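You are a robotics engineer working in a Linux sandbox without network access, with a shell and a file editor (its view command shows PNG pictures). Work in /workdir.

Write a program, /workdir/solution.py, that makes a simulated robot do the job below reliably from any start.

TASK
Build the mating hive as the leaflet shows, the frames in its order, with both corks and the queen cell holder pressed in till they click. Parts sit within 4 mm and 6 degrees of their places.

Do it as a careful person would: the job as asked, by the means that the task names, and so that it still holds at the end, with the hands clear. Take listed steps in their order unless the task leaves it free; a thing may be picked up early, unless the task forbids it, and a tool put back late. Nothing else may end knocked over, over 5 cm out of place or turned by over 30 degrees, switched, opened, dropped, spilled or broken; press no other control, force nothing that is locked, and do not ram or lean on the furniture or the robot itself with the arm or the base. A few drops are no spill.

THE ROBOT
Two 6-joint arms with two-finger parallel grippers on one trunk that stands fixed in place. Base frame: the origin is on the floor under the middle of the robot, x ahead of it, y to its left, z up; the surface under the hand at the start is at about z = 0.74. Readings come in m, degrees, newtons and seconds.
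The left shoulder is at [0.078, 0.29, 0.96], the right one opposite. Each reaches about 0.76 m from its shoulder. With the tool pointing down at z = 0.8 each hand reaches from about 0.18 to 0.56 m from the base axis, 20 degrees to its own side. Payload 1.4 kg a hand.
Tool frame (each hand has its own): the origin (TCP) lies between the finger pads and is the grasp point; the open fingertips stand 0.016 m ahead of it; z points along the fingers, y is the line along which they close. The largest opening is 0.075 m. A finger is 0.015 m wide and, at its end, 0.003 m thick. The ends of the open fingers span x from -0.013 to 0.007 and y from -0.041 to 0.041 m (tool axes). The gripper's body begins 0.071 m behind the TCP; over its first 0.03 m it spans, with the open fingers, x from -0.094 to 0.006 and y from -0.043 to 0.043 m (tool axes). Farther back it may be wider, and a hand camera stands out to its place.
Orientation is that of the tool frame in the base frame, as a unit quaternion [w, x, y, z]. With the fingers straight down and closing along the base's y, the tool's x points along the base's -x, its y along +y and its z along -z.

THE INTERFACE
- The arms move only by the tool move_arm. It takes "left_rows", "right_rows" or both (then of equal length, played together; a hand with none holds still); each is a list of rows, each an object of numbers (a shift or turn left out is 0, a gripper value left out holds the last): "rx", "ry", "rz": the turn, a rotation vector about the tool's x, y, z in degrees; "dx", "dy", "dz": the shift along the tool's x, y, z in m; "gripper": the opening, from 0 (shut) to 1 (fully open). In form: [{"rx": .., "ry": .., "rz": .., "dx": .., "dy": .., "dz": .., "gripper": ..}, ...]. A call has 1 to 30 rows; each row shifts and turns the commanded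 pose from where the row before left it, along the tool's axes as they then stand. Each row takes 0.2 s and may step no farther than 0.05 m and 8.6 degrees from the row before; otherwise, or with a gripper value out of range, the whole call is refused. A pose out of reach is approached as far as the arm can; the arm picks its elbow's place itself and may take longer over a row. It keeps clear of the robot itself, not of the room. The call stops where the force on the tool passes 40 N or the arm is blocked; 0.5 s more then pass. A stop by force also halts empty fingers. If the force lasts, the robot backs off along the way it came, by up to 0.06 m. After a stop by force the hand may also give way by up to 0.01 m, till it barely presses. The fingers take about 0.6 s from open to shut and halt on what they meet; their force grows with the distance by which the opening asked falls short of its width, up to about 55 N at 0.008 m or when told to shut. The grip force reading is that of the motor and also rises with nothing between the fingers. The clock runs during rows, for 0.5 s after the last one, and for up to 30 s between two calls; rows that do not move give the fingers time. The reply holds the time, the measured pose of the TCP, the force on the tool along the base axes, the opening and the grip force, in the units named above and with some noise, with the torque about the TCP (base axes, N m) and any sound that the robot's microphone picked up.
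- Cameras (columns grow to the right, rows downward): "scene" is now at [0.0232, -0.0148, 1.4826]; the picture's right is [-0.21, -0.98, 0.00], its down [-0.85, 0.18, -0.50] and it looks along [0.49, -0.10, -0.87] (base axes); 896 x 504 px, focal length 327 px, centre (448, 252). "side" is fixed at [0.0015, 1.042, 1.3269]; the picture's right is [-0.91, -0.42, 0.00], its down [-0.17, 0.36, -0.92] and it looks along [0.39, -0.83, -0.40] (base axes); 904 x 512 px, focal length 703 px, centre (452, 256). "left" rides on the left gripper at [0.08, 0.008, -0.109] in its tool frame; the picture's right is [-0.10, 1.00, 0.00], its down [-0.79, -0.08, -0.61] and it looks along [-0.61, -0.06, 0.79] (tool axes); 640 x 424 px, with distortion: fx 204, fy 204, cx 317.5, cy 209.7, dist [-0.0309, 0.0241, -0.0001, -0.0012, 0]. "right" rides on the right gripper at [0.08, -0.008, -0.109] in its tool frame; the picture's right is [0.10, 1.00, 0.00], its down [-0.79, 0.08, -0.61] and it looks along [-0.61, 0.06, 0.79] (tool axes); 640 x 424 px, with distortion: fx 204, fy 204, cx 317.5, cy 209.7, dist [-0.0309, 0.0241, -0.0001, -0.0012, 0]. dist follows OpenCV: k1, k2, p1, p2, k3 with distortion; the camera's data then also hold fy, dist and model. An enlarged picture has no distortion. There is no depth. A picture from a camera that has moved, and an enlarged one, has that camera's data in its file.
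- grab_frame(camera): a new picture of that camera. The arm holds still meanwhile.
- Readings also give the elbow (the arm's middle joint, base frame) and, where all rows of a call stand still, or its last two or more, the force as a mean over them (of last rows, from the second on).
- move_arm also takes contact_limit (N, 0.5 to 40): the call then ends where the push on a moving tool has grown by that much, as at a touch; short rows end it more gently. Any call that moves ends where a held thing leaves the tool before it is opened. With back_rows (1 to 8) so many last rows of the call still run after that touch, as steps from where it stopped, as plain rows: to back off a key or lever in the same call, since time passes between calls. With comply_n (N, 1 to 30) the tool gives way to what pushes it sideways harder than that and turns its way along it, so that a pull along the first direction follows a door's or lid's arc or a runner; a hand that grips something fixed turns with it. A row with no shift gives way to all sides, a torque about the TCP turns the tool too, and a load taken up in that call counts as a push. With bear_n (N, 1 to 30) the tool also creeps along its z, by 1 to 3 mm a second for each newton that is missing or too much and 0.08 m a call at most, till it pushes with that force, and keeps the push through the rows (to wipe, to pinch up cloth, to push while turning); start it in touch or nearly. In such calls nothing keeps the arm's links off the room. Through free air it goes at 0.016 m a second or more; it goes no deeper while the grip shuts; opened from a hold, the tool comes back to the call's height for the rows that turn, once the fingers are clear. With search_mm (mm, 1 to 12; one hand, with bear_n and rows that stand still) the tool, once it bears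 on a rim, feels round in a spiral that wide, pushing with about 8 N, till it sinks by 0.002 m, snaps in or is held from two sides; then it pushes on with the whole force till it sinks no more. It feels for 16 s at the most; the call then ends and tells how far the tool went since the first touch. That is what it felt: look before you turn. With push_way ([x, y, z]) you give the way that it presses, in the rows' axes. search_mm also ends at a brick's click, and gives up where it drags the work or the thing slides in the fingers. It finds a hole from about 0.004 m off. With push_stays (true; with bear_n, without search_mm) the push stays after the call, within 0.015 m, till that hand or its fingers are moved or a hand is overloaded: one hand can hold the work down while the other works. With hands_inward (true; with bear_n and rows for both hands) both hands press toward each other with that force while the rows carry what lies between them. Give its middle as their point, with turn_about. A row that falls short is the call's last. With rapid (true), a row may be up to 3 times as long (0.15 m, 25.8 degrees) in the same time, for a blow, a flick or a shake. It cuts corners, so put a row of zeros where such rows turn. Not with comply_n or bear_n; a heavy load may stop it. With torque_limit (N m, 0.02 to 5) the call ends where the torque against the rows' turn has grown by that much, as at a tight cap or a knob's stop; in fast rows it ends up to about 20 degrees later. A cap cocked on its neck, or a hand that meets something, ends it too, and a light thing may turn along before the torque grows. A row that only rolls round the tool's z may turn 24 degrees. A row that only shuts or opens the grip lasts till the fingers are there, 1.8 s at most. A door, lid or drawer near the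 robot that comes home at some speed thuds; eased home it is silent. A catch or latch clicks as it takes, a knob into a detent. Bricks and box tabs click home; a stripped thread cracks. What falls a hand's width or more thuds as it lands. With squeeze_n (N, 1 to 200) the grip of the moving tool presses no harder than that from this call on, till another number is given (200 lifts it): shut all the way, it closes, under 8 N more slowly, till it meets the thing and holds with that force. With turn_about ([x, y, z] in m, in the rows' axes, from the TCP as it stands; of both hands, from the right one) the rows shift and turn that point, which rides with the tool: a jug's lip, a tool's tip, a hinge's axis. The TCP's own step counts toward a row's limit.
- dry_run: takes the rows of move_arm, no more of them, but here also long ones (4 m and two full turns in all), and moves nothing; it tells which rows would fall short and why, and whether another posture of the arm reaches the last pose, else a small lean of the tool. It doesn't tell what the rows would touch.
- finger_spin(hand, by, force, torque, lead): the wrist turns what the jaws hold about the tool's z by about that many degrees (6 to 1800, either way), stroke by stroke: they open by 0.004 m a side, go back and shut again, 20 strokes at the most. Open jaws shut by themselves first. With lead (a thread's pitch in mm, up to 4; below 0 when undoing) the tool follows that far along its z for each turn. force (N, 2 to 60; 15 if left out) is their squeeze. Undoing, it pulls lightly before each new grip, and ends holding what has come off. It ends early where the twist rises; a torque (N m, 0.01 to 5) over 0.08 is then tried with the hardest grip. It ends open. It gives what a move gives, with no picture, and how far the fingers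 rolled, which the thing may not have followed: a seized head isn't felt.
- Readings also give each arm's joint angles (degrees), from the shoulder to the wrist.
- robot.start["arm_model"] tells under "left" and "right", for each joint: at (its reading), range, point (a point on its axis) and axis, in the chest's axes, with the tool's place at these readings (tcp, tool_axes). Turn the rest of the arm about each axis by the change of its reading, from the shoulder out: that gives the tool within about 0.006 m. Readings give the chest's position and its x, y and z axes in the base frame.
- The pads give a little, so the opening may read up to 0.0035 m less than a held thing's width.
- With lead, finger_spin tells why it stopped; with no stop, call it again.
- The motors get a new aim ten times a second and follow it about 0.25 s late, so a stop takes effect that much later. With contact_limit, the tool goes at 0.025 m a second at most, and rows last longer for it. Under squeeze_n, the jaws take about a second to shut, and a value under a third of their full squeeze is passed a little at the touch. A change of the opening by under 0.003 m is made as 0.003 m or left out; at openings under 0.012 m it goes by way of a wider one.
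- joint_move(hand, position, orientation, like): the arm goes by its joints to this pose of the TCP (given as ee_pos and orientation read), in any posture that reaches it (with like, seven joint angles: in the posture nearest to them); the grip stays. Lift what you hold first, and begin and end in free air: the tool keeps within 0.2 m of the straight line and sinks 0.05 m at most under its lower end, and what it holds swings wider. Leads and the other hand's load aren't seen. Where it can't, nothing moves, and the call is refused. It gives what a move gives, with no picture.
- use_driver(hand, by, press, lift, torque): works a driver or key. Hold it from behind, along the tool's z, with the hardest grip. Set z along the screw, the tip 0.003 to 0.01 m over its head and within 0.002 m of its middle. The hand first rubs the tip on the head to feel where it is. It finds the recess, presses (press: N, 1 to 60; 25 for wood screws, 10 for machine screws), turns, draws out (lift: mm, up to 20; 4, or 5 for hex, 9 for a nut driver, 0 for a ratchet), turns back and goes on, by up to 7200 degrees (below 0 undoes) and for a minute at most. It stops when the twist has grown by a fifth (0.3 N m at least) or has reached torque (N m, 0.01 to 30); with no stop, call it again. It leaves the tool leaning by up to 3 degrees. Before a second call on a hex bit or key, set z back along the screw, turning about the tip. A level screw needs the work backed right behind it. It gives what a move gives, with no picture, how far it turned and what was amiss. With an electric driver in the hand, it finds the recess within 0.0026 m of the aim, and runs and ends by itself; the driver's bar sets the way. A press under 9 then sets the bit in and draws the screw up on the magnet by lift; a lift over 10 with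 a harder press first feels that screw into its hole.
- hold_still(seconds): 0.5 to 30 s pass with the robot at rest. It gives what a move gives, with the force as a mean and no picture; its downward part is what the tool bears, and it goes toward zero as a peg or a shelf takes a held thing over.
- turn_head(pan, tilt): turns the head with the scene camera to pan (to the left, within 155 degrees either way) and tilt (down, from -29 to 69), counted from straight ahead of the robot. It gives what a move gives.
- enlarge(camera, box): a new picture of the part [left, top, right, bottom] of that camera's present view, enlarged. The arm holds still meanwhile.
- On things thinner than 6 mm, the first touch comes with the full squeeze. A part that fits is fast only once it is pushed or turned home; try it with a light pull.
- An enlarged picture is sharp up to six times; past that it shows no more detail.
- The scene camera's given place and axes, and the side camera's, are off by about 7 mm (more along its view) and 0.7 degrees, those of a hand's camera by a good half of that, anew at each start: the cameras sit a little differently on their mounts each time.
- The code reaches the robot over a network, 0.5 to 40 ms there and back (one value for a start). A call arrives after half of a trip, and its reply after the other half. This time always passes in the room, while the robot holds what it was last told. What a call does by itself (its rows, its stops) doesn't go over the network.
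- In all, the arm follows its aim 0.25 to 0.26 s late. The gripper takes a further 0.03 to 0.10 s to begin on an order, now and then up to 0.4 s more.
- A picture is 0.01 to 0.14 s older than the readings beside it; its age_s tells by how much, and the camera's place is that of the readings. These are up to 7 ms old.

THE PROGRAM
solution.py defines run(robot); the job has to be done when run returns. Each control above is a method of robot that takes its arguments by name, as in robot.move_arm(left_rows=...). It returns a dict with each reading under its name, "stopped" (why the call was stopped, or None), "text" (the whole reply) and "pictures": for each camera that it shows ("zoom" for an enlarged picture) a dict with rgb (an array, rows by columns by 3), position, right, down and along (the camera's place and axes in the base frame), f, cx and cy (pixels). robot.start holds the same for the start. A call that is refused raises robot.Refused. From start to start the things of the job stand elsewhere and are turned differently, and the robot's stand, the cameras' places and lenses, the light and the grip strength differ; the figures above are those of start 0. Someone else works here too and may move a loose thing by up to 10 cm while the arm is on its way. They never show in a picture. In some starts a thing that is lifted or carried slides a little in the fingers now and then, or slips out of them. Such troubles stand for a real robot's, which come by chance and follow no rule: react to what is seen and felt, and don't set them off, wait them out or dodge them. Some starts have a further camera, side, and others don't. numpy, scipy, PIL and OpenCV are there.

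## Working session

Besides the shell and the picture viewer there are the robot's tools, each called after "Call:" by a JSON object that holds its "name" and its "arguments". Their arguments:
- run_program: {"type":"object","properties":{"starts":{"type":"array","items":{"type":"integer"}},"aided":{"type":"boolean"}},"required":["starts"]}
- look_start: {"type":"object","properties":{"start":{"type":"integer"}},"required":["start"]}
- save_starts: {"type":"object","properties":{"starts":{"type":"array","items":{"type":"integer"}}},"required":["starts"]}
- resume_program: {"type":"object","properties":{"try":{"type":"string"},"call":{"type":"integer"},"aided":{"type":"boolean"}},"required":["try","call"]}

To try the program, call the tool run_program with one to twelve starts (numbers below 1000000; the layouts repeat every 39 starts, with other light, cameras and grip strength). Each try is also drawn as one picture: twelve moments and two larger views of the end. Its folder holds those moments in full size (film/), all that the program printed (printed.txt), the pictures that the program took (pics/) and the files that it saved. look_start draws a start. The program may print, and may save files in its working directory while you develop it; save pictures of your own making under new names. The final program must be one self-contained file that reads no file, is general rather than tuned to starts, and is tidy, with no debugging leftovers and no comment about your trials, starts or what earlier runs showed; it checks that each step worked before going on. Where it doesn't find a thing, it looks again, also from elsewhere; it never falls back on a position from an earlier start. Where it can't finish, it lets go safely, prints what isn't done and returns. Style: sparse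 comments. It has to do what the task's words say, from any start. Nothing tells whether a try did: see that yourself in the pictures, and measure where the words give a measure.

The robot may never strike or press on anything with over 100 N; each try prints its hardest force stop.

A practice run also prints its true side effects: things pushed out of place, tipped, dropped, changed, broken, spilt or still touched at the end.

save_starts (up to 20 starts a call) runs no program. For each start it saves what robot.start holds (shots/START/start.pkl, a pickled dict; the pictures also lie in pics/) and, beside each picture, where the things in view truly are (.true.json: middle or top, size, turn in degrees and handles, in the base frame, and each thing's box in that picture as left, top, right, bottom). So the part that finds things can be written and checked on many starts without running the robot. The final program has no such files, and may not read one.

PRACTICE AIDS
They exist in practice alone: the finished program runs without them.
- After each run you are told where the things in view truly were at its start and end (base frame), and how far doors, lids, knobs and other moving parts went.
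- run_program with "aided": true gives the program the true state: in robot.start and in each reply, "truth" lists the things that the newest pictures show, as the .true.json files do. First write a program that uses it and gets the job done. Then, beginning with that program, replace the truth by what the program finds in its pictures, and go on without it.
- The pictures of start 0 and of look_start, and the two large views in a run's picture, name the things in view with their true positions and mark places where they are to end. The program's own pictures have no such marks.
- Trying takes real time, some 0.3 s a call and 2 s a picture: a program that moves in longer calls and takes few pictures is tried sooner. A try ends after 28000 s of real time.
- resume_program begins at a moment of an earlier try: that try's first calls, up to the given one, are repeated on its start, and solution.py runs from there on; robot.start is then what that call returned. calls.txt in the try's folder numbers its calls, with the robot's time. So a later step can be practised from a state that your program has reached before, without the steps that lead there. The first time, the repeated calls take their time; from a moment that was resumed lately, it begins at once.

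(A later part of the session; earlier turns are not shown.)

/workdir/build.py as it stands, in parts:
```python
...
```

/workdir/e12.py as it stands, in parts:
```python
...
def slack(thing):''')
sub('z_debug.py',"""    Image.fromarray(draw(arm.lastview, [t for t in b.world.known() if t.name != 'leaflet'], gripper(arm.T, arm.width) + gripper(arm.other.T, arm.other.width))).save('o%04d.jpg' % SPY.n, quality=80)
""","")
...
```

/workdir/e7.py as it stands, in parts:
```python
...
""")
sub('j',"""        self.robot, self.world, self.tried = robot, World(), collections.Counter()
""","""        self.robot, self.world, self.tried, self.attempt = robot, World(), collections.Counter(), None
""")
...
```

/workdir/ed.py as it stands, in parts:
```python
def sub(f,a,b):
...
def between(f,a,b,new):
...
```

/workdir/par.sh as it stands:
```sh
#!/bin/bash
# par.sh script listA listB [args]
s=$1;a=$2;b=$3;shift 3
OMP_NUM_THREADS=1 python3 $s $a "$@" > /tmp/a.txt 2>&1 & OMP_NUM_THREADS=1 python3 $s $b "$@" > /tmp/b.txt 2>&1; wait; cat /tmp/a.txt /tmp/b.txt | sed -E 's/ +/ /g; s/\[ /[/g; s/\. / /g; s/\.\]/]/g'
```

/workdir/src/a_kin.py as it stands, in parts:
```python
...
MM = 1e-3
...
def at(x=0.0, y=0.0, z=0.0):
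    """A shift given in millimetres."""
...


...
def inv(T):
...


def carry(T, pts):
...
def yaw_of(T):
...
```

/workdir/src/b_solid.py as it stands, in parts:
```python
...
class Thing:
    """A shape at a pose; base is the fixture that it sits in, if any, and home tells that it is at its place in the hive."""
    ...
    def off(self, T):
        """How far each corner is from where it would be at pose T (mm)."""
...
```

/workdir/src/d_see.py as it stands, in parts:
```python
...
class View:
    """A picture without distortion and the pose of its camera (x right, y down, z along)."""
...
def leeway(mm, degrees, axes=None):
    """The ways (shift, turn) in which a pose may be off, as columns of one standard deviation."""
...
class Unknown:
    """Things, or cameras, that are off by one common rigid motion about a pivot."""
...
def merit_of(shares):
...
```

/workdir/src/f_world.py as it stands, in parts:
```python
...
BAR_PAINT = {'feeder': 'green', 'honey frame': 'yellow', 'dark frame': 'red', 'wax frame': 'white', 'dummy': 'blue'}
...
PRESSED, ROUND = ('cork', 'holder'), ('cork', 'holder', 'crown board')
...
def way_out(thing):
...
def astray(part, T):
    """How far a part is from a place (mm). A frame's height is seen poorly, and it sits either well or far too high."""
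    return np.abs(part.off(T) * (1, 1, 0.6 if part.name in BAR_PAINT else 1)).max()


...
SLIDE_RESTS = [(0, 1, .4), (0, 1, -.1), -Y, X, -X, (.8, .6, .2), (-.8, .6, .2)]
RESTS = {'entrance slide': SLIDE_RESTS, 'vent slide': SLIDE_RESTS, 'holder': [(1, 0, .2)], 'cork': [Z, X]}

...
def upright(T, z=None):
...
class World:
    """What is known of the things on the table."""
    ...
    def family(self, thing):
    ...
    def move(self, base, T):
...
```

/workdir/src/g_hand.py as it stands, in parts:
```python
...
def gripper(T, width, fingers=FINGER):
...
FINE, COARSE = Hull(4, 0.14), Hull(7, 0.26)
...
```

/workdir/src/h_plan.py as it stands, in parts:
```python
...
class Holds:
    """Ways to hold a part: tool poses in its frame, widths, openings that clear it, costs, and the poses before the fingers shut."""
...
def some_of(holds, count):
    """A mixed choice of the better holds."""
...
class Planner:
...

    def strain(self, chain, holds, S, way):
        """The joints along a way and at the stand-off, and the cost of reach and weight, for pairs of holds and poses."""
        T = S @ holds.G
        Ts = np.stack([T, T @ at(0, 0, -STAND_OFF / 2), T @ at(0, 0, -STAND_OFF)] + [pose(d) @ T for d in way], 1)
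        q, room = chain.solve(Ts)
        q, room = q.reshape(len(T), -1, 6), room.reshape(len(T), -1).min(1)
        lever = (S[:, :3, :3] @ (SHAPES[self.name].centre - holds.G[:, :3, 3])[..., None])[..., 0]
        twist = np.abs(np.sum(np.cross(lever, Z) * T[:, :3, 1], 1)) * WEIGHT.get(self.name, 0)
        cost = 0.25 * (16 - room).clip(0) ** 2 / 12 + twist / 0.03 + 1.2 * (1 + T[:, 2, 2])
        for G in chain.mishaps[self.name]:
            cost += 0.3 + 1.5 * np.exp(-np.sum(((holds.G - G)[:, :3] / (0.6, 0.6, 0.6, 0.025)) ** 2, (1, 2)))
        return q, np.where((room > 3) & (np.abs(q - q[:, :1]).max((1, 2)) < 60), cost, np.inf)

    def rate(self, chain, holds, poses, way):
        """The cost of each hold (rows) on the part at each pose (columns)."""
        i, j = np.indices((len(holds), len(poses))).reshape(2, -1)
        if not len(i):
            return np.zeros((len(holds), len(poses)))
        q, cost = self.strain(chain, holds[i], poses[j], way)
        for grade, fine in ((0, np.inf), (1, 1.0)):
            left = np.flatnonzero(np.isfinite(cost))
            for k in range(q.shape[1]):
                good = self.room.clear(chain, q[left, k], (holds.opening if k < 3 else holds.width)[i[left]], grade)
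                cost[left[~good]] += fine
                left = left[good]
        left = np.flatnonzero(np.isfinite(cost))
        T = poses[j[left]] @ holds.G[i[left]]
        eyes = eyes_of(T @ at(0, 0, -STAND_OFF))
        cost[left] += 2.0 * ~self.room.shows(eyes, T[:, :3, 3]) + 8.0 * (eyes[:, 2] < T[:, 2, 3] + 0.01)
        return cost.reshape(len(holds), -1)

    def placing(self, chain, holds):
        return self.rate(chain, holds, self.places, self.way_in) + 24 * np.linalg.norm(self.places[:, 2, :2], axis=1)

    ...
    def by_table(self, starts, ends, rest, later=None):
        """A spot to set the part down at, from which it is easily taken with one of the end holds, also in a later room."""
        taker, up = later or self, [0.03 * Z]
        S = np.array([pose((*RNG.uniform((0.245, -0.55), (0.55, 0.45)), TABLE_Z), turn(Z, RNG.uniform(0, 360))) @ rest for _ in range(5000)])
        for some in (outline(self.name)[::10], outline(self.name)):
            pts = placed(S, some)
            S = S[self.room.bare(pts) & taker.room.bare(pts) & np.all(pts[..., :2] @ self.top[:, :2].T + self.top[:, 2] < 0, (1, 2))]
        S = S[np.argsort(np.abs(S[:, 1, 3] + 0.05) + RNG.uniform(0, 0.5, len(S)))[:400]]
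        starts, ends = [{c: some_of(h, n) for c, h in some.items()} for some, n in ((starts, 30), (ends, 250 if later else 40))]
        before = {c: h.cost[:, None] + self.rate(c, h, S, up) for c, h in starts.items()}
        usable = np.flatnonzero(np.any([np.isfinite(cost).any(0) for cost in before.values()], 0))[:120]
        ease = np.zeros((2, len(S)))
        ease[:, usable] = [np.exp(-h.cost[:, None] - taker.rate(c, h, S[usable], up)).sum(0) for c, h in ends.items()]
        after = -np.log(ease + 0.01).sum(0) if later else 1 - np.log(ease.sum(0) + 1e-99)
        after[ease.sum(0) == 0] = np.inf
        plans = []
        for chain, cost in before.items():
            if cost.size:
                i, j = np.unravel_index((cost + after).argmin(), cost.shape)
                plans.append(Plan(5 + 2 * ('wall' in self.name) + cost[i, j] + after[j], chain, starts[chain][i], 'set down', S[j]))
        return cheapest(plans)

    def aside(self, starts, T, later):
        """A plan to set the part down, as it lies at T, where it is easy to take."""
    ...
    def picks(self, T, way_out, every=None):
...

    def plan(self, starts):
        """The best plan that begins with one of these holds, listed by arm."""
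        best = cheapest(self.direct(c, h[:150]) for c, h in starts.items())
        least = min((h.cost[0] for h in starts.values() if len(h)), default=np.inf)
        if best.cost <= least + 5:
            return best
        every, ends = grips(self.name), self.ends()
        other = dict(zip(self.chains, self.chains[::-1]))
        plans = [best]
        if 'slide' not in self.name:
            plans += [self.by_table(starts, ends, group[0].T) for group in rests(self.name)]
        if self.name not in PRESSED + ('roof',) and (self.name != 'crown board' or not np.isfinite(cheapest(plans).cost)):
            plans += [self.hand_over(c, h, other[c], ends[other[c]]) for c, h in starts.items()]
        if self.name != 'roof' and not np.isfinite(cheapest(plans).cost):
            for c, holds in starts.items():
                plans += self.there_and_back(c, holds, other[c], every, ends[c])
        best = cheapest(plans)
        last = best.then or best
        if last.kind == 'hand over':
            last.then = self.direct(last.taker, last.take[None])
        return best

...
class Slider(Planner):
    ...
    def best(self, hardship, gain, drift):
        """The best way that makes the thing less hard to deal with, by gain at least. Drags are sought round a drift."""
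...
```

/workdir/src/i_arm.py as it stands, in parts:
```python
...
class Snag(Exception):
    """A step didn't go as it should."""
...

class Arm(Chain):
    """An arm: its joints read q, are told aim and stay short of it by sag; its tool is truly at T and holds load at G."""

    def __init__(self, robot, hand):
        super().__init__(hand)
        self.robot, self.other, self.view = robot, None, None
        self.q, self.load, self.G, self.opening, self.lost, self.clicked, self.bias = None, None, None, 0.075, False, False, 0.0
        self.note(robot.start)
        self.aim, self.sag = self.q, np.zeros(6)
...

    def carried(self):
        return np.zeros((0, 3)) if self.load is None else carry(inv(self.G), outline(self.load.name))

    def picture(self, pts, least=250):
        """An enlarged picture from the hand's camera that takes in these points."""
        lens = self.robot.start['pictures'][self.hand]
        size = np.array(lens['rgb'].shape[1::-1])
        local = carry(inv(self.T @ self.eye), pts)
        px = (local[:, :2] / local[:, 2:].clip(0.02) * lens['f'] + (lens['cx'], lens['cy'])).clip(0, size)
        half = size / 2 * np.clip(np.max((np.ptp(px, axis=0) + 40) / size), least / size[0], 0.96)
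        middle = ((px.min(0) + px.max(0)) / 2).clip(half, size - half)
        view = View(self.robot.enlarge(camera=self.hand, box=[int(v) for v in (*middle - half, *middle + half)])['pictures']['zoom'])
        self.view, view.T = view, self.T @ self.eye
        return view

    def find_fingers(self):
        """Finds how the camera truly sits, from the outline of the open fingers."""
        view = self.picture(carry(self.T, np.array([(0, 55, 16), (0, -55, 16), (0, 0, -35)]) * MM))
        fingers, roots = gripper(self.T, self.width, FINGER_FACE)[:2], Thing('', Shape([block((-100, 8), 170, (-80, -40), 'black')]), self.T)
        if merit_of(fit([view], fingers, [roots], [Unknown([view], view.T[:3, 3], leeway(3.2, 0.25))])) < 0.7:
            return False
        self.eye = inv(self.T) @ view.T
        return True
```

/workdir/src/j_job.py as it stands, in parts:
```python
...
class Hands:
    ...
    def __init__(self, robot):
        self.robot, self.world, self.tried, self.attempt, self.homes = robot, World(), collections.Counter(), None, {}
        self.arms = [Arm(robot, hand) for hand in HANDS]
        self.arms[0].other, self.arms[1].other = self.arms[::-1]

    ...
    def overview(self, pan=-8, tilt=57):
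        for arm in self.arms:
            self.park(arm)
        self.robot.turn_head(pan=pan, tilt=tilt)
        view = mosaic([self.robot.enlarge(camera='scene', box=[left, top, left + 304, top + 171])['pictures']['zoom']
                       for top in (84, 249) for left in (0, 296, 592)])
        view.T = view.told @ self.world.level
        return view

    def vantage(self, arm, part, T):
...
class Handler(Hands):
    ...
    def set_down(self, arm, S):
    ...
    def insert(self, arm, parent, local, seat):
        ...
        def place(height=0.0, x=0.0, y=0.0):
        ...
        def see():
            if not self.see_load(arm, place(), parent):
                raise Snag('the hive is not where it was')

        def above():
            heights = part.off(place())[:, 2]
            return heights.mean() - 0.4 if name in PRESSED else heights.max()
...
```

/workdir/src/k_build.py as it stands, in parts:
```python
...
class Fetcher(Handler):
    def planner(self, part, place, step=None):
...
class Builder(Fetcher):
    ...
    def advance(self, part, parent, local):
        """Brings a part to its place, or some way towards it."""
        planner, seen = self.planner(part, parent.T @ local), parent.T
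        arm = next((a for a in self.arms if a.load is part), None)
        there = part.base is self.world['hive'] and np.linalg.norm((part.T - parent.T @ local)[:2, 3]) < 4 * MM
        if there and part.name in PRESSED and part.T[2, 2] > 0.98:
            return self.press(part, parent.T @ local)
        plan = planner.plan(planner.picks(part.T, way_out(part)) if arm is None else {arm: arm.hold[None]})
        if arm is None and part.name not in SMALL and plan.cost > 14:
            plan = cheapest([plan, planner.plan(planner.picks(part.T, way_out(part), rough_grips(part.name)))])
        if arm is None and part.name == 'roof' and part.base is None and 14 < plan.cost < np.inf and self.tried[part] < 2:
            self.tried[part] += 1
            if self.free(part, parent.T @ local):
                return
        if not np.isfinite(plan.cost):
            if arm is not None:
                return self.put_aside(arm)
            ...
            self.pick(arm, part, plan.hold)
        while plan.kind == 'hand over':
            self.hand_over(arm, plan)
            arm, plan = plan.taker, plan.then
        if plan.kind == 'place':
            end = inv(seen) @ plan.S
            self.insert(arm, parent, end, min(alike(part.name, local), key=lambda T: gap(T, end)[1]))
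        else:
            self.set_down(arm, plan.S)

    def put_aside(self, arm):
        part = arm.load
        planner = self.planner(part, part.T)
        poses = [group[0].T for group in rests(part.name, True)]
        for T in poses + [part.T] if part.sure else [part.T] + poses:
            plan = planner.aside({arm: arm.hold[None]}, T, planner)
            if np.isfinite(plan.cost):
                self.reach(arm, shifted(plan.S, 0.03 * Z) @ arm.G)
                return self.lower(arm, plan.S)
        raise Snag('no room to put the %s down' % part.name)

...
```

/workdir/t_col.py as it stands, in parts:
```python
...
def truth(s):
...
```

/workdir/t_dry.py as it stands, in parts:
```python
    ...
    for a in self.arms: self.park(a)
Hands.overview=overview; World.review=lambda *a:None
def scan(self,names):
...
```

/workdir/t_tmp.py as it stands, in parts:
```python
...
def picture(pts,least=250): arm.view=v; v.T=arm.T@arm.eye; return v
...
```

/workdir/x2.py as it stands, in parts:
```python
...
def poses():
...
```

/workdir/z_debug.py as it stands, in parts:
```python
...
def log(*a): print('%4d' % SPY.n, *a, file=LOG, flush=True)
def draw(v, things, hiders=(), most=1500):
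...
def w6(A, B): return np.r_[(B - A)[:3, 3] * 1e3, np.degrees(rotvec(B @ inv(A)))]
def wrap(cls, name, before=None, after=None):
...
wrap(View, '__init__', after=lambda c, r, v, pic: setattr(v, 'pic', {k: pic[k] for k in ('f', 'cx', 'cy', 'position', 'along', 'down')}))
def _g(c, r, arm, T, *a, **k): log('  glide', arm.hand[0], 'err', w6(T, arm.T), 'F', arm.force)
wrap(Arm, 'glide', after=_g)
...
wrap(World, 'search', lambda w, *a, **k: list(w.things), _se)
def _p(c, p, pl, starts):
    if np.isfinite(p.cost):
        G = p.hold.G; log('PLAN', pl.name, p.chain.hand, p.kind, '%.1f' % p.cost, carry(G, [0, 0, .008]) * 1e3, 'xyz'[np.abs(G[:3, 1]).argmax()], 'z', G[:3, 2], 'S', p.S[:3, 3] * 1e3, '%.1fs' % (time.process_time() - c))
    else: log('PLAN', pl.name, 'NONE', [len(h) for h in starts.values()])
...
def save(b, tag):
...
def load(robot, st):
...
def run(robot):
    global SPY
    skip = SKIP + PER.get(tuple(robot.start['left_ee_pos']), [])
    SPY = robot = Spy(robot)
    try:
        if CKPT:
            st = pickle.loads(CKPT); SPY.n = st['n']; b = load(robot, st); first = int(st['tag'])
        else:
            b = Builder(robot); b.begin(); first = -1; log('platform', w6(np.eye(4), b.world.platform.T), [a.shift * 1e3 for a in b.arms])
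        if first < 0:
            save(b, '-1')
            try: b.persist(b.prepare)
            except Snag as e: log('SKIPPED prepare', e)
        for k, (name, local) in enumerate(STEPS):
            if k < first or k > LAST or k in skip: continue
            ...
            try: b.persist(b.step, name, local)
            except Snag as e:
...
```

```bash
cd /workdir; cat src/g_hand.py; cat ed.py
```

```text
# ---------------------------------------------------------------- the gripper and the room that it moves in

def blade(rings, s):
    """A finger, from rings of (z, x of its back, thickness)."""
    return Shape([Solid([(x, s * (y + 0.25), z) for z, back, thick in pair for x in (back, 6) for y in (0, thick)], 'black')
                  for pair in zip(rings, rings[1:])])


FINGER_FACE = {s: blade(((15.6, -5.7, 2.45), (0, -19.6, 5.3), (-11.5, -26.1, 7.4), (-30, -38.7, 15.2), (-50, -60, 23.5)), s) for s in BOTH}
FINGER = {s: blade(((16, -6, 2.6), (-11.5, -33, 7.6), (-28, -51, 15), (-48, -93, 24), (-71, -95, 28)), s) for s in BOTH}
PALM = Shape([block((-95, 7), 90, (-101, -68), 'black'), peg(-44, 0, ((60, -166), (60, -101)), 'black')])
LENS = Shape([block((-15, 60), 24, (-136, -118), 'black'), block((60, 96), 44, (-142, -104), 'black')])


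def gripper(T, width, fingers=FINGER):
    return [Thing('finger', fingers[s], T @ pose(Y * s * width / 2)) for s in BOTH] + [Thing('palm', PALM, T)]


def dots(shape, least, growth):
    """Points on a shape's surface, the farther from the origin the sparser, and their spacing."""
    rng = np.random.default_rng(0)
    pts = [shape.corners, shape.pts]
    for s in shape.hard:
        inner = np.sum(s.corners[rng.integers(len(s.corners), size=(3000, 3))] * rng.dirichlet(np.ones(3), 3000)[..., None], 1)
        pts.append(inner[s.depth(inner) > -1e-4])
    pts = np.vstack(pts)
    pace = least * MM + growth * np.linalg.norm(pts, axis=1)
    free, keep = np.ones(len(pts), bool), []
    while free.any():
        keep.append(free.argmax())
        free &= np.linalg.norm(pts - pts[keep[-1]], axis=1) > pace[keep[-1]]
    return pts[keep], pace[keep]


class Hull:
    """Points on the gripper, which follow its opening."""

    def __init__(self, least, growth):
        finger, rest = dots(FINGER[1], least, growth), dots(Shape(PALM.hard + LENS.hard), least, growth)
        self.pts = np.vstack([finger[0], finger[0] * (1, -1, 1), rest[0]])
        self.size = np.concatenate([finger[1], finger[1], rest[1]])
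        self.side = np.repeat([0.5, -0.5, 0], [len(finger[0]), len(finger[0]), len(rest[0])])

    def at(self, T, width):
        T = np.asarray(T)
        local = self.pts + (np.broadcast_to(width, len(T))[:, None] * self.side)[..., None] * Y
        return local @ T[:, :3, :3].transpose(0, 2, 1) + T[:, None, :3, 3]


FINE, COARSE = Hull(4, 0.14), Hull(7, 0.26)


def placed(Ts, pts):
    return pts @ Ts[:, :3, :3].transpose(0, 2, 1) + Ts[:, None, :3, 3]


def eyes_of(Ts):
    return placed(Ts, np.array([[0.08, 0, -0.109]]))[:, 0]


def limbs(p):
    """Middles of balls of 5 cm radius round the arm's links, from the foot to the wrist."""
    steps = [(1, 2, s) for s in np.linspace(0, 1, 6)] + [(2, 3, s) for s in np.linspace(0.2, 1, 5)] + [(3, 4, 0.9)]
    return np.stack([p[:, 0] - 0.05 * Z] + [p[:, a] * (1 - s) + p[:, b] * s for a, b, s in steps], 1)


def balls(chain, q, width, load=np.zeros((0, 3))):
    """The whole arm and its load as balls: middles (n by k by 3) and radii."""
    T, points = chain.forward(q)
    return np.hstack([limbs(points), COARSE.at(T, width), placed(T, load)]), np.r_[np.full(13, 0.05), 0.45 * COARSE.size, np.full(len(load), 0.004)]


def apart(a, ra, b, rb):
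    """The least gap between two sets of balls, for each of n cases."""
    a, b = a.astype(np.float32), b.astype(np.float32)
    square = np.sum(a * a, -1)[..., None] + np.sum(b * b, -1)[..., None, :] - 2 * a @ np.swapaxes(b, -1, -2)
    return (np.sqrt(np.maximum(square, 0)) - np.add.outer(ra, rb).astype(np.float32)).min((-1, -2))


MAST = np.array([(-0.01, 0, z) for z in np.arange(0.85, 1.5, 0.05)]), np.full(13, 0.05)


class Room:
    """The robot's platform, and the height of what stands on the table, also grown by some margins, in a grid of millimetres."""

    LOW, CELLS = np.array([0.1, -0.95]), np.array([850, 1550])
    MARGINS = (1, 4, 10, 22, 46)
    GRADES = ((0, 1), (1, 2), (2, 2), (3, 3))

    def __init__(self, things, platform=at(-500)):
        self.platform = platform
        height = np.full(self.CELLS, 0, np.uint16)
        for thing in things:
            for solid in thing.shape.hard:
                corners = carry(thing.T, solid.corners)
                (a, b), (c, d) = self.cell(corners.min(0)), self.cell(corners.max(0)) + 1
                n = solid.planes[:, :3] @ thing.T[:3, :3].T
                x, y = (np.arange(a, c) * MM + self.LOW[0])[:, None], np.arange(b, d) * MM + self.LOW[1]
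                top, bottom = np.full((c - a, d - b), corners[:, 2].max()), np.full((c - a, d - b), -1.0)
                for (nx, ny, nz), e in zip(n, solid.planes[:, 3] - n @ thing.T[:3, 3]):
                    z = -(nx * x + ny * y + e) / (nz if abs(nz) > 1e-6 else 1e-6)
                    top, bottom = (np.minimum(top, z), bottom) if nz > -1e-6 else (top, np.maximum(bottom, z))
                height[a:c, b:d] = np.maximum(height[a:c, b:d], np.where(top >= bottom, (top - TABLE_Z).clip(0) * 1e4, 0))
        self.height = height
        self.maps = np.array([cv2.dilate(height, np.ones((2 * round(0.85 * r) + 1,) * 2)) + 10 * r for r in self.MARGINS])

    def cell(self, p):
        return ((p[..., :2] - self.LOW) / MM + 0.5).astype(np.int32).clip(0, self.CELLS - 1)

    def ahead(self, pts):
        """How far points are in front of the platform."""
        front = self.platform[:3, 0]
        return pts @ front - (self.platform[:3, 3] @ front + PLATFORM.high[0])

    def over(self, pts, margin):
        """Whether all points of each set are clear, by the margin with that index."""
        c, z = self.cell(pts), pts[..., 2]
        beside = np.maximum(self.ahead(pts), np.maximum(z - PLATFORM.high[2], PLATFORM.low[2] - z)) > np.take(self.MARGINS, margin) * MM
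        return np.all(beside & ((z - TABLE_Z) * 1e4 > self.maps[margin, c[..., 0], c[..., 1]]), -1)

    def bare(self, pts):
        c = self.cell(pts)
        return np.all((self.maps[2, c[..., 0], c[..., 1]] == 10 * self.MARGINS[2]) & (self.ahead(pts) > 0.03), -1)

    def shows(self, eyes, spots):
        """Whether the lines of sight from eyes to spots are free."""
        way = eyes - spots
        way = way * np.minimum(1, 0.16 / way[..., 2:].clip(MM))
        return self.over((spots + 3 * MM * Z)[..., None, :] + way[..., None, :] * np.linspace(0.07, 1, 24)[:, None], 0)

    def settled(self, thing, eye):
        """The thing's lowest pose along the line of sight that is free of the table and of low things."""
        shifts = np.outer(np.arange(-15, 16) * MM, unit(eye - thing.centre))
        pts = carry(thing.T, thing.shape.pts) + shifts[:, None]
        ground = np.min([self.height[tuple(self.cell(pts + d).T)].T for d in 2 * MM * np.array([X, -X, Y, -Y])], 0) * 1e-4
        free = np.all(pts[..., 2] > TABLE_Z - 0.4 * MM + np.where(ground < 0.035, ground, 0), 1)
        return shifted(thing.T, shifts[free.argmax()]) if free.any() else thing.T

    def clear(self, chain, q, width, grade, load=None):
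        """Whether the arm, and points that it carries, are clear of the things and the robot at joint angles q."""
        width, grade = np.broadcast_to(width, len(q)), np.broadcast_to(grade, len(q))
        if len(q) > 500:
            return np.concatenate([self.clear(chain, *[a[k:k + 500] for a in (q, width, grade)], load) for k in range(0, len(q), 500)])
        T, points = chain.forward(q)
        arm, grades = limbs(points), np.array(self.GRADES)[grade]
        good = self.over(FINE.at(T, width), grades[:, (FINE.pts[:, 2] < -0.008).astype(int)]) & self.over(arm[:, 5:], 4)
        if load is not None:
            good &= self.over(placed(T, load), grades[:, :1])

        # The robot keeps clear of its platform by its own readings, wherever the hand truly is.
        i = np.flatnonzero(good & (T[:, 0, 3] < 0.36) & (T[:, 2, 3] < 0.96))
        read = FINE.at(arm_chain(chain.hand, q[i])[0], width[i])
        good[i] = ~np.all((read > PLATFORM.low - 7 * MM) & (read < PLATFORM.high + 7 * MM), -1).any(1)
        i = np.flatnonzero(good)
        hull = COARSE.at(T[i], width[i])
        if load is not None:
            hull = np.hstack([hull, placed(T[i], load)])
        size = np.full(hull.shape[1], 0.012)
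        good[i] = ((apart(hull, size, arm[i, :8], np.full(8, 0.05)) > 0) & (apart(hull, size, *MAST) > 0.01)
                   & (apart(arm[i, 4:], np.full(9, 0.05), *MAST) > 0))
        return good
def sub(f,a,b):
    f=f if '.' in f else next(x for x in __import__('glob').glob('src/%s_*.py'%f))
    s=open(f).read(); assert s.count(a)==1,(f,s.count(a),a); open(f,'w').write(s.replace(a,b))
def between(f,a,b,new):
    f=f if '.' in f else next(x for x in __import__('glob').glob('src/%s_*.py'%f))
    s=open(f).read(); i=s.index(a); j=s.index(b,i+1) if b else len(s); open(f,'w').write(s[:i]+new+s[j:])
```

```bash
cd /workdir; cp -r src src_old8; cat > /tmp/e.py <<'E'
exec(open('ed.py').read())
sub('f',"'holder': [(1, 0, .2)], 'cork'","'holder': [X], 'cork'")
sub('f','''    """How far a part is from a place (mm). A frame's height is seen poorly, and it sits either well or far too high."""
    return np.abs(part.off(T) * (1, 1, 0.6 if part.name in BAR_PAINT else 1)).max()''',
'''    """How far a part is from a place (mm). A frame sits either well or far too high, and a roof that is down can't be far aside."""
    return np.abs(part.off(T) * ((1, 1, 0.6) if part.name in BAR_PAINT else (0.45, 0.45, 0.9) if part.name == 'roof' else 1)).max()''')
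sub('h','''        starts, ends = [{c: some_of(h, n)''','''        ends = {c: h[COARSE.at(rest @ h.G, h.opening)[..., 2].min(1) > MM] for c, h in ends.items()}
        starts, ends = [{c: some_of(h, n)''')
sub('h','def strain(self, chain, holds, S, way):','def strain(self, chain, holds, S, way, care=1):')
sub('h','cost = 0.25 * (16 - room).clip(0) ** 2 / 12 + twist','cost = care * (16 - room).clip(0) ** 2 / 48 + twist')
sub('h','def rate(self, chain, holds, poses, way):','def rate(self, chain, holds, poses, way, care=1):')
sub('h','self.strain(chain, holds[i], poses[j], way)','self.strain(chain, holds[i], poses[j], way, care)')
sub('h','''        return self.rate(chain, holds, self.places, self.way_in) + 24''','''        care = 5 if self.name in PRESSED else 1
        return self.rate(chain, holds, self.places, self.way_in, care) + 24''')
sub('h','''    def plan(self, starts):
        """The best plan that begins with one of these holds, listed by arm."""''','''    def plan(self, starts, detours=0):
        """The best plan that begins with one of these holds, listed by arm. Each detour so far counts against another."""''')
sub('h','if best.cost <= least + 5:','best.cost -= 5 * detours\n        if best.cost <= least + 5:')
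sub('k','''        plan = planner.plan(planner.picks(part.T, way_out(part)) if arm is None else {arm: arm.hold[None]})
''','''        plan = planner.plan(planner.picks(part.T, way_out(part)) if arm is None else {arm: arm.held()}, self.tried['detour', part])
''')
sub('k','''        else:
            self.set_down(arm, plan.S)

    def put_aside''','''        else:
            self.tried['detour', part] += 1
            self.set_down(arm, plan.S)

    def put_aside''')
sub('k','planner.aside({arm: arm.hold[None]}, T, planner)','planner.aside({arm: arm.held()}, T, planner)')
sub('i','''    def carried(self):''','''    def held(self):
        return Holds([self.G], [self.hold.width], [self.hold.opening], [0])

    def carried(self):''')
between('i','    def picture(self, pts','    def find_fingers','''    def picture(self, pts):
        self.view = enlarged(self.robot, self.hand, self.T @ self.eye, pts)
        self.view.T = self.T @ self.eye
        return self.view

''')
sub('i','''class Arm(Chain):''','''def enlarged(robot, camera, T, pts):
    """A picture from a camera at T, enlarged so far that it still takes in these points."""
    lens = robot.start['pictures'][camera]
    size = np.array(lens['rgb'].shape[1::-1])
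    local = carry(inv(T), pts)
    px = (local[:, :2] / local[:, 2:].clip(0.02) * lens['f'] + (lens['cx'], lens['cy'])).clip(0, size)
    half = size / 2 * np.clip(np.max((np.ptp(px, axis=0) + 40) / size), 250 / size[0], 0.96)
    middle = ((px.min(0) + px.max(0)) / 2).clip(half, size - half)
    return View(robot.enlarge(camera=camera, box=[int(v) for v in (*middle - half, *middle + half)])['pictures']['zoom'])


class Arm(Chain):''')
sub('j','''        view.T = view.told @ self.world.level
        return view
''','''        view.T, self.head = view.told @ self.world.level, view.told
        return view

    def oversee(self, arm):
        """Sets the hive right against a load that hides it from the hand, by a look from the head."""
        world, hive, part = self.world, self.world['hive'], arm.load
        view = enlarged(self.robot, 'scene', self.head, np.vstack([hive.corners, part.corners]))
        view.T = view.told @ world.level
        load, *kin = seen = [Thing(t.name, t.shape, t.T) for t in [part] + world.family(hive)]
        unknowns = [Unknown(kin, hive.centre, leeway((3, 3, 0), (0, 0, 1))), Unknown([load], load.centre, leeway((4, 4, 0.7), (0.15, 0.15, 1.2)))]
        shares = fit([view], seen, gripper(arm.T, arm.width), unknowns, 700, tries=3)
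        if shares.pop(load)[0] > 0.5 and merit_of(shares) > 0.45:
            world.move(hive, upright(part.T @ inv(load.T) @ kin[0].T, hive.T[2, 3]))
''')
sub('j',"self.robot, self.world, self.tried, self.attempt, self.homes = robot, World(), collections.Counter(), None, {}",
"self.robot, self.world, self.tried = robot, World(), collections.Counter()\n        self.attempt, self.head, self.homes = None, None, {}")
sub('j','''                raise Snag('the hive is not where it was')
''','''                raise Snag('the hive is not where it was')
            if name == 'roof' and np.abs(part.off(place())).max() < 70:
                self.oversee(arm)
''')
sub('z_debug.py',"        if first < 0:\n","        if first < 0 and -1 not in skip:\n")
sub('z_debug.py',"def _g(c,",'''_fit = fit
def fit(views, things, hiders, unknowns, *a, **k):
    r = _fit(views, things, hiders, unknowns, *a, **k)
    if sys._getframe(1).f_code.co_name == 'oversee':
        v = views[0]
        log('OVERSEE load %.2f/%d kin %.2f/%d' % (*r[things[0]], merit_of({t: r[t] for t in things[1:]}), sum(r[t][1] for t in things[1:])), [u.ways @ u.x * np.repeat([1e3, 57.3], 3) for u in unknowns])
        Image.fromarray(draw(v, things, hiders, 700)).save('o%04d.jpg' % SPY.n, quality=85)
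    return r
def _oa(c, r, b, arm):
    h = b.world['hive']; out = ''
    if getattr(SPY.__dict__.get('truth'), '__len__', None):
        tr = SPY.truth['things'] if isinstance(SPY.truth, dict) else SPY.truth
        out = [(e['name'], e.get('centre'), e.get('turn', e.get('yaw'))) for e in tr if e['name'] in ('hive roof', 'crown board') or 'base' in e['name'] or 'floor' in e['name']]
    log('  hive moved', w6(c, h.T), 'rel', (arm.load.centre - h.T[:3, 3]) * 1e3, 'yaw %.1f' % ((yaw_of(arm.load.T) - yaw_of(h.T) + 90) % 180 - 90), out)
wrap(Builder, 'oversee', lambda b, arm: b.world['hive'].T, _oa)
def _g(c,''')
E
python3 /tmp/e.py; sed -i 's/^def _p(c, p, pl, starts):/def _p(c, p, pl, starts, *a):/' z_debug.py; python3 -c "
import json;d=json.load(open('shots/25/pics/000_scene.true.json'));t=d['things'] if isinstance(d,dict) else d;print([e['name'] for e in t]);print(t[0])"; grep -n "def off" -A4 src/b_solid.py
```

```text
['side wall', 'side wall', 'entrance wall', 'entrance slide', 'vent wall', 'vent slide', 'frame feeder', 'honey frame', 'dark comb frame', 'dark comb frame', 'dark comb frame', 'honey frame', 'wax sheet frame', 'dummy board', 'crown board', 'hive roof']
{'name': 'side wall', 'centre': [0.56, 0.095, 0.794], 'size': [0.228, 0.01, 0.092], 'yaw': -95.0, 'tilt': 0, 'foot_top_z': [0.748, 0.84], 'box': [304, 182, 385, 216]}
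124:    def off(self, T):
125-        """How far each corner is from where it would be at pose T (mm)."""
126-        return (self.corners - carry(T, self.shape.corners)) / MM
```

```bash
cd /workdir; python3 build.py cap=900 skip=-1,0,1,2,3,4,5,6,7,8,9,10,11,12,13,14,15,16,17; ./par.sh t_dry.py 24,31 20,30 | cut -c1-250
```

```text
== start 24 [0.44 -0.2 ]
Traceback (most recent call last):
 File "/workdir/t_dry.py", line 65, in <module>
 b.step(nm,P) if k>=0 else b.prepare()
 ~~~~~~^^^^^^
 File "src/k_build.py", line 339, in step
 self.advance(part, parent, local)
 ~~~~~~~~~~~~^^^^^^^^^^^^^^^^^^^^^
 File "src/k_build.py", line 261, in advance
 self.insert(arm, parent, end, min(alike(part.name, local), key=lambda T: gap(T, end)[1]))
 ~~~~~~~~~~~^^^^^^^^^^^^^^^^^^^^^^^^^^^^^^^^^^^^^^^^^^^^^^^^^^^^^^^^^^^^^^^^^^^^^^^^^^^^^^
 File "src/j_job.py", line 296, in insert
 see()
 ~~~^^
 File "src/j_job.py", line 271, in see
 self.oversee(arm)
 ~~~~~~~~~~~~^^^^^
 File "src/j_job.py", line 44, in oversee
 view = enlarged(self.robot, 'scene', self.head, np.vstack([hive.corners, part.corners]))
 File "src/i_arm.py", line 81, in enlarged
 local = carry(inv(T), pts)
 ~~~^^^
 File "src/a_kin.py", line 54, in inv
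 return pose(-T[:3, :3].T @ T[:3, 3], T[:3, :3].T)
 ~^^^^^^^^
TypeError: 'NoneType' object is not subscriptable
== start 20 [0.49 -0.19]
Traceback (most recent call last):
 File "/workdir/t_dry.py", line 65, in <module>
 b.step(nm,P) if k>=0 else b.prepare()
 ~~~~~~^^^^^^
 File "src/k_build.py", line 339, in step
 self.advance(part, parent, local)
 ~~~~~~~~~~~~^^^^^^^^^^^^^^^^^^^^^
 File "src/k_build.py", line 261, in advance
 self.insert(arm, parent, end, min(alike(part.name, local), key=lambda T: gap(T, end)[1]))
 ~~~~~~~~~~~^^^^^^^^^^^^^^^^^^^^^^^^^^^^^^^^^^^^^^^^^^^^^^^^^^^^^^^^^^^^^^^^^^^^^^^^^^^^^^
 File "src/j_job.py", line 296, in insert
 see()
 ~~~^^
 File "src/j_job.py", line 271, in see
 self.oversee(arm)
 ~~~~~~~~~~~~^^^^^
 File "src/j_job.py", line 44, in oversee
 view = enlarged(self.robot, 'scene', self.head, np.vstack([hive.corners, part.corners]))
 File "src/i_arm.py", line 81, in enlarged
 local = carry(inv(T), pts)
 ~~~^^^
 File "src/a_kin.py", line 54, in inv
 return pose(-T[:3, :3].T @ T[:3, 3], T[:3, :3].T)
 ~^^^^^^^^
TypeError: 'NoneType' object is not subscriptable
```

```bash
cd /workdir; sed -i 's/^Hands.overview=overview;/Hands.oversee=lambda *a:None; Hands.overview=overview;/' t_dry.py; v=1 ./par.sh t_dry.py 24,31 20,30 15 18 | cut -c1-250
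```

```text
== start 24 [0.44 -0.2 ]
prepare 0 0 2s 
cork R(0,0,18)x place 2.7 tilt0 t0 r20 20 5 1s 
cork R(0,0,18)y place 0.7 tilt0 t0 r25 20 5 1s 
roof R(0,0,62)y place 1.3 tilt0 t30 r16 17 6 1s 
src/h_plan.py:379: RuntimeWarning: invalid value encountered in divide
 inward /= np.abs(inward)
src/h_plan.py:388: RuntimeWarning: invalid value encountered in divide
 step = 2 * MM * (travel < wanted) * (np.abs(np.angle(force / inward / np.exp(1j * angle))) < 0.6)
src/h_plan.py:387: RuntimeWarning: invalid value encountered in divide
 force = way - lever * (lever * way.conj()).real / (1 + np.abs(lever) ** 2)
src/g_hand.py:110: RuntimeWarning: invalid value encountered in cast
 return ((p[..., :2] - self.LOW) / MM + 0.5).astype(np.int32).clip(0, self.CELLS - 1)
== start 31 [0.59 -0.09]
prepare FETCH holder [478 -236]->[524 -287] R(5,3,10)y set down 16.8 h3.2 > drag > SHOVE hive [595 -92] [-42 1] +0deg 59.4>1.2 > None > noshove hive 30 1 33s 
cork R(2,0,17)y place 2.0 tilt0 t30 r22 21 5 1s 
cork R(1,-1,18)x place 1.8 tilt0 t15 r17 19 5 1s 
holder R(2,0,12)y place 3.3 tilt0 t30 r16 21 5 1s 
roof NONE > NONE > push > SHOVE roof [677 -515] [-127 15] +1deg 64.3>5.6 > R(0,0,62)y place 2.9 tilt3 t30 r11 30 6 8s 
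== start 20 [0.49 -0.19]
prepare 0 0 2s 
cork R(1,0,18)y place 1.8 tilt0 t14 r22 21 5 1s 
cork R(0,0,18)y place 0.9 tilt0 t0 r19 20 5 1s 
roof R(0,0,62)y place 2.8 tilt0 t45 r11 17 6 1s 
== start 30 [0.54 -0.19]
prepare FETCH vent slide [418 -162]->[384 -7] R(0,0,12)x set down 5.8 h3.2 > FETCH cork [668 -202]->[348 -372] R(-2,1,17)y set down 10.8 h2.0 > FETCH holder [430 -305]->[489 -494] R(4,0,10)y set down 16.0 h1.7 41 3 18s 
cork R(-2,0,17)y place 2.0 tilt0 t30 r30 20 5 1s 
cork R(0,1,18)x place 1.8 tilt0 t14 r25 19 5 1s 
holder R(2,0,12)y place 5.6 tilt0 t29 r13 21 5 2s 
roof NONE > R(0,0,62)y place 8.3 tilt6 t30 r13 18 6 1s 
```

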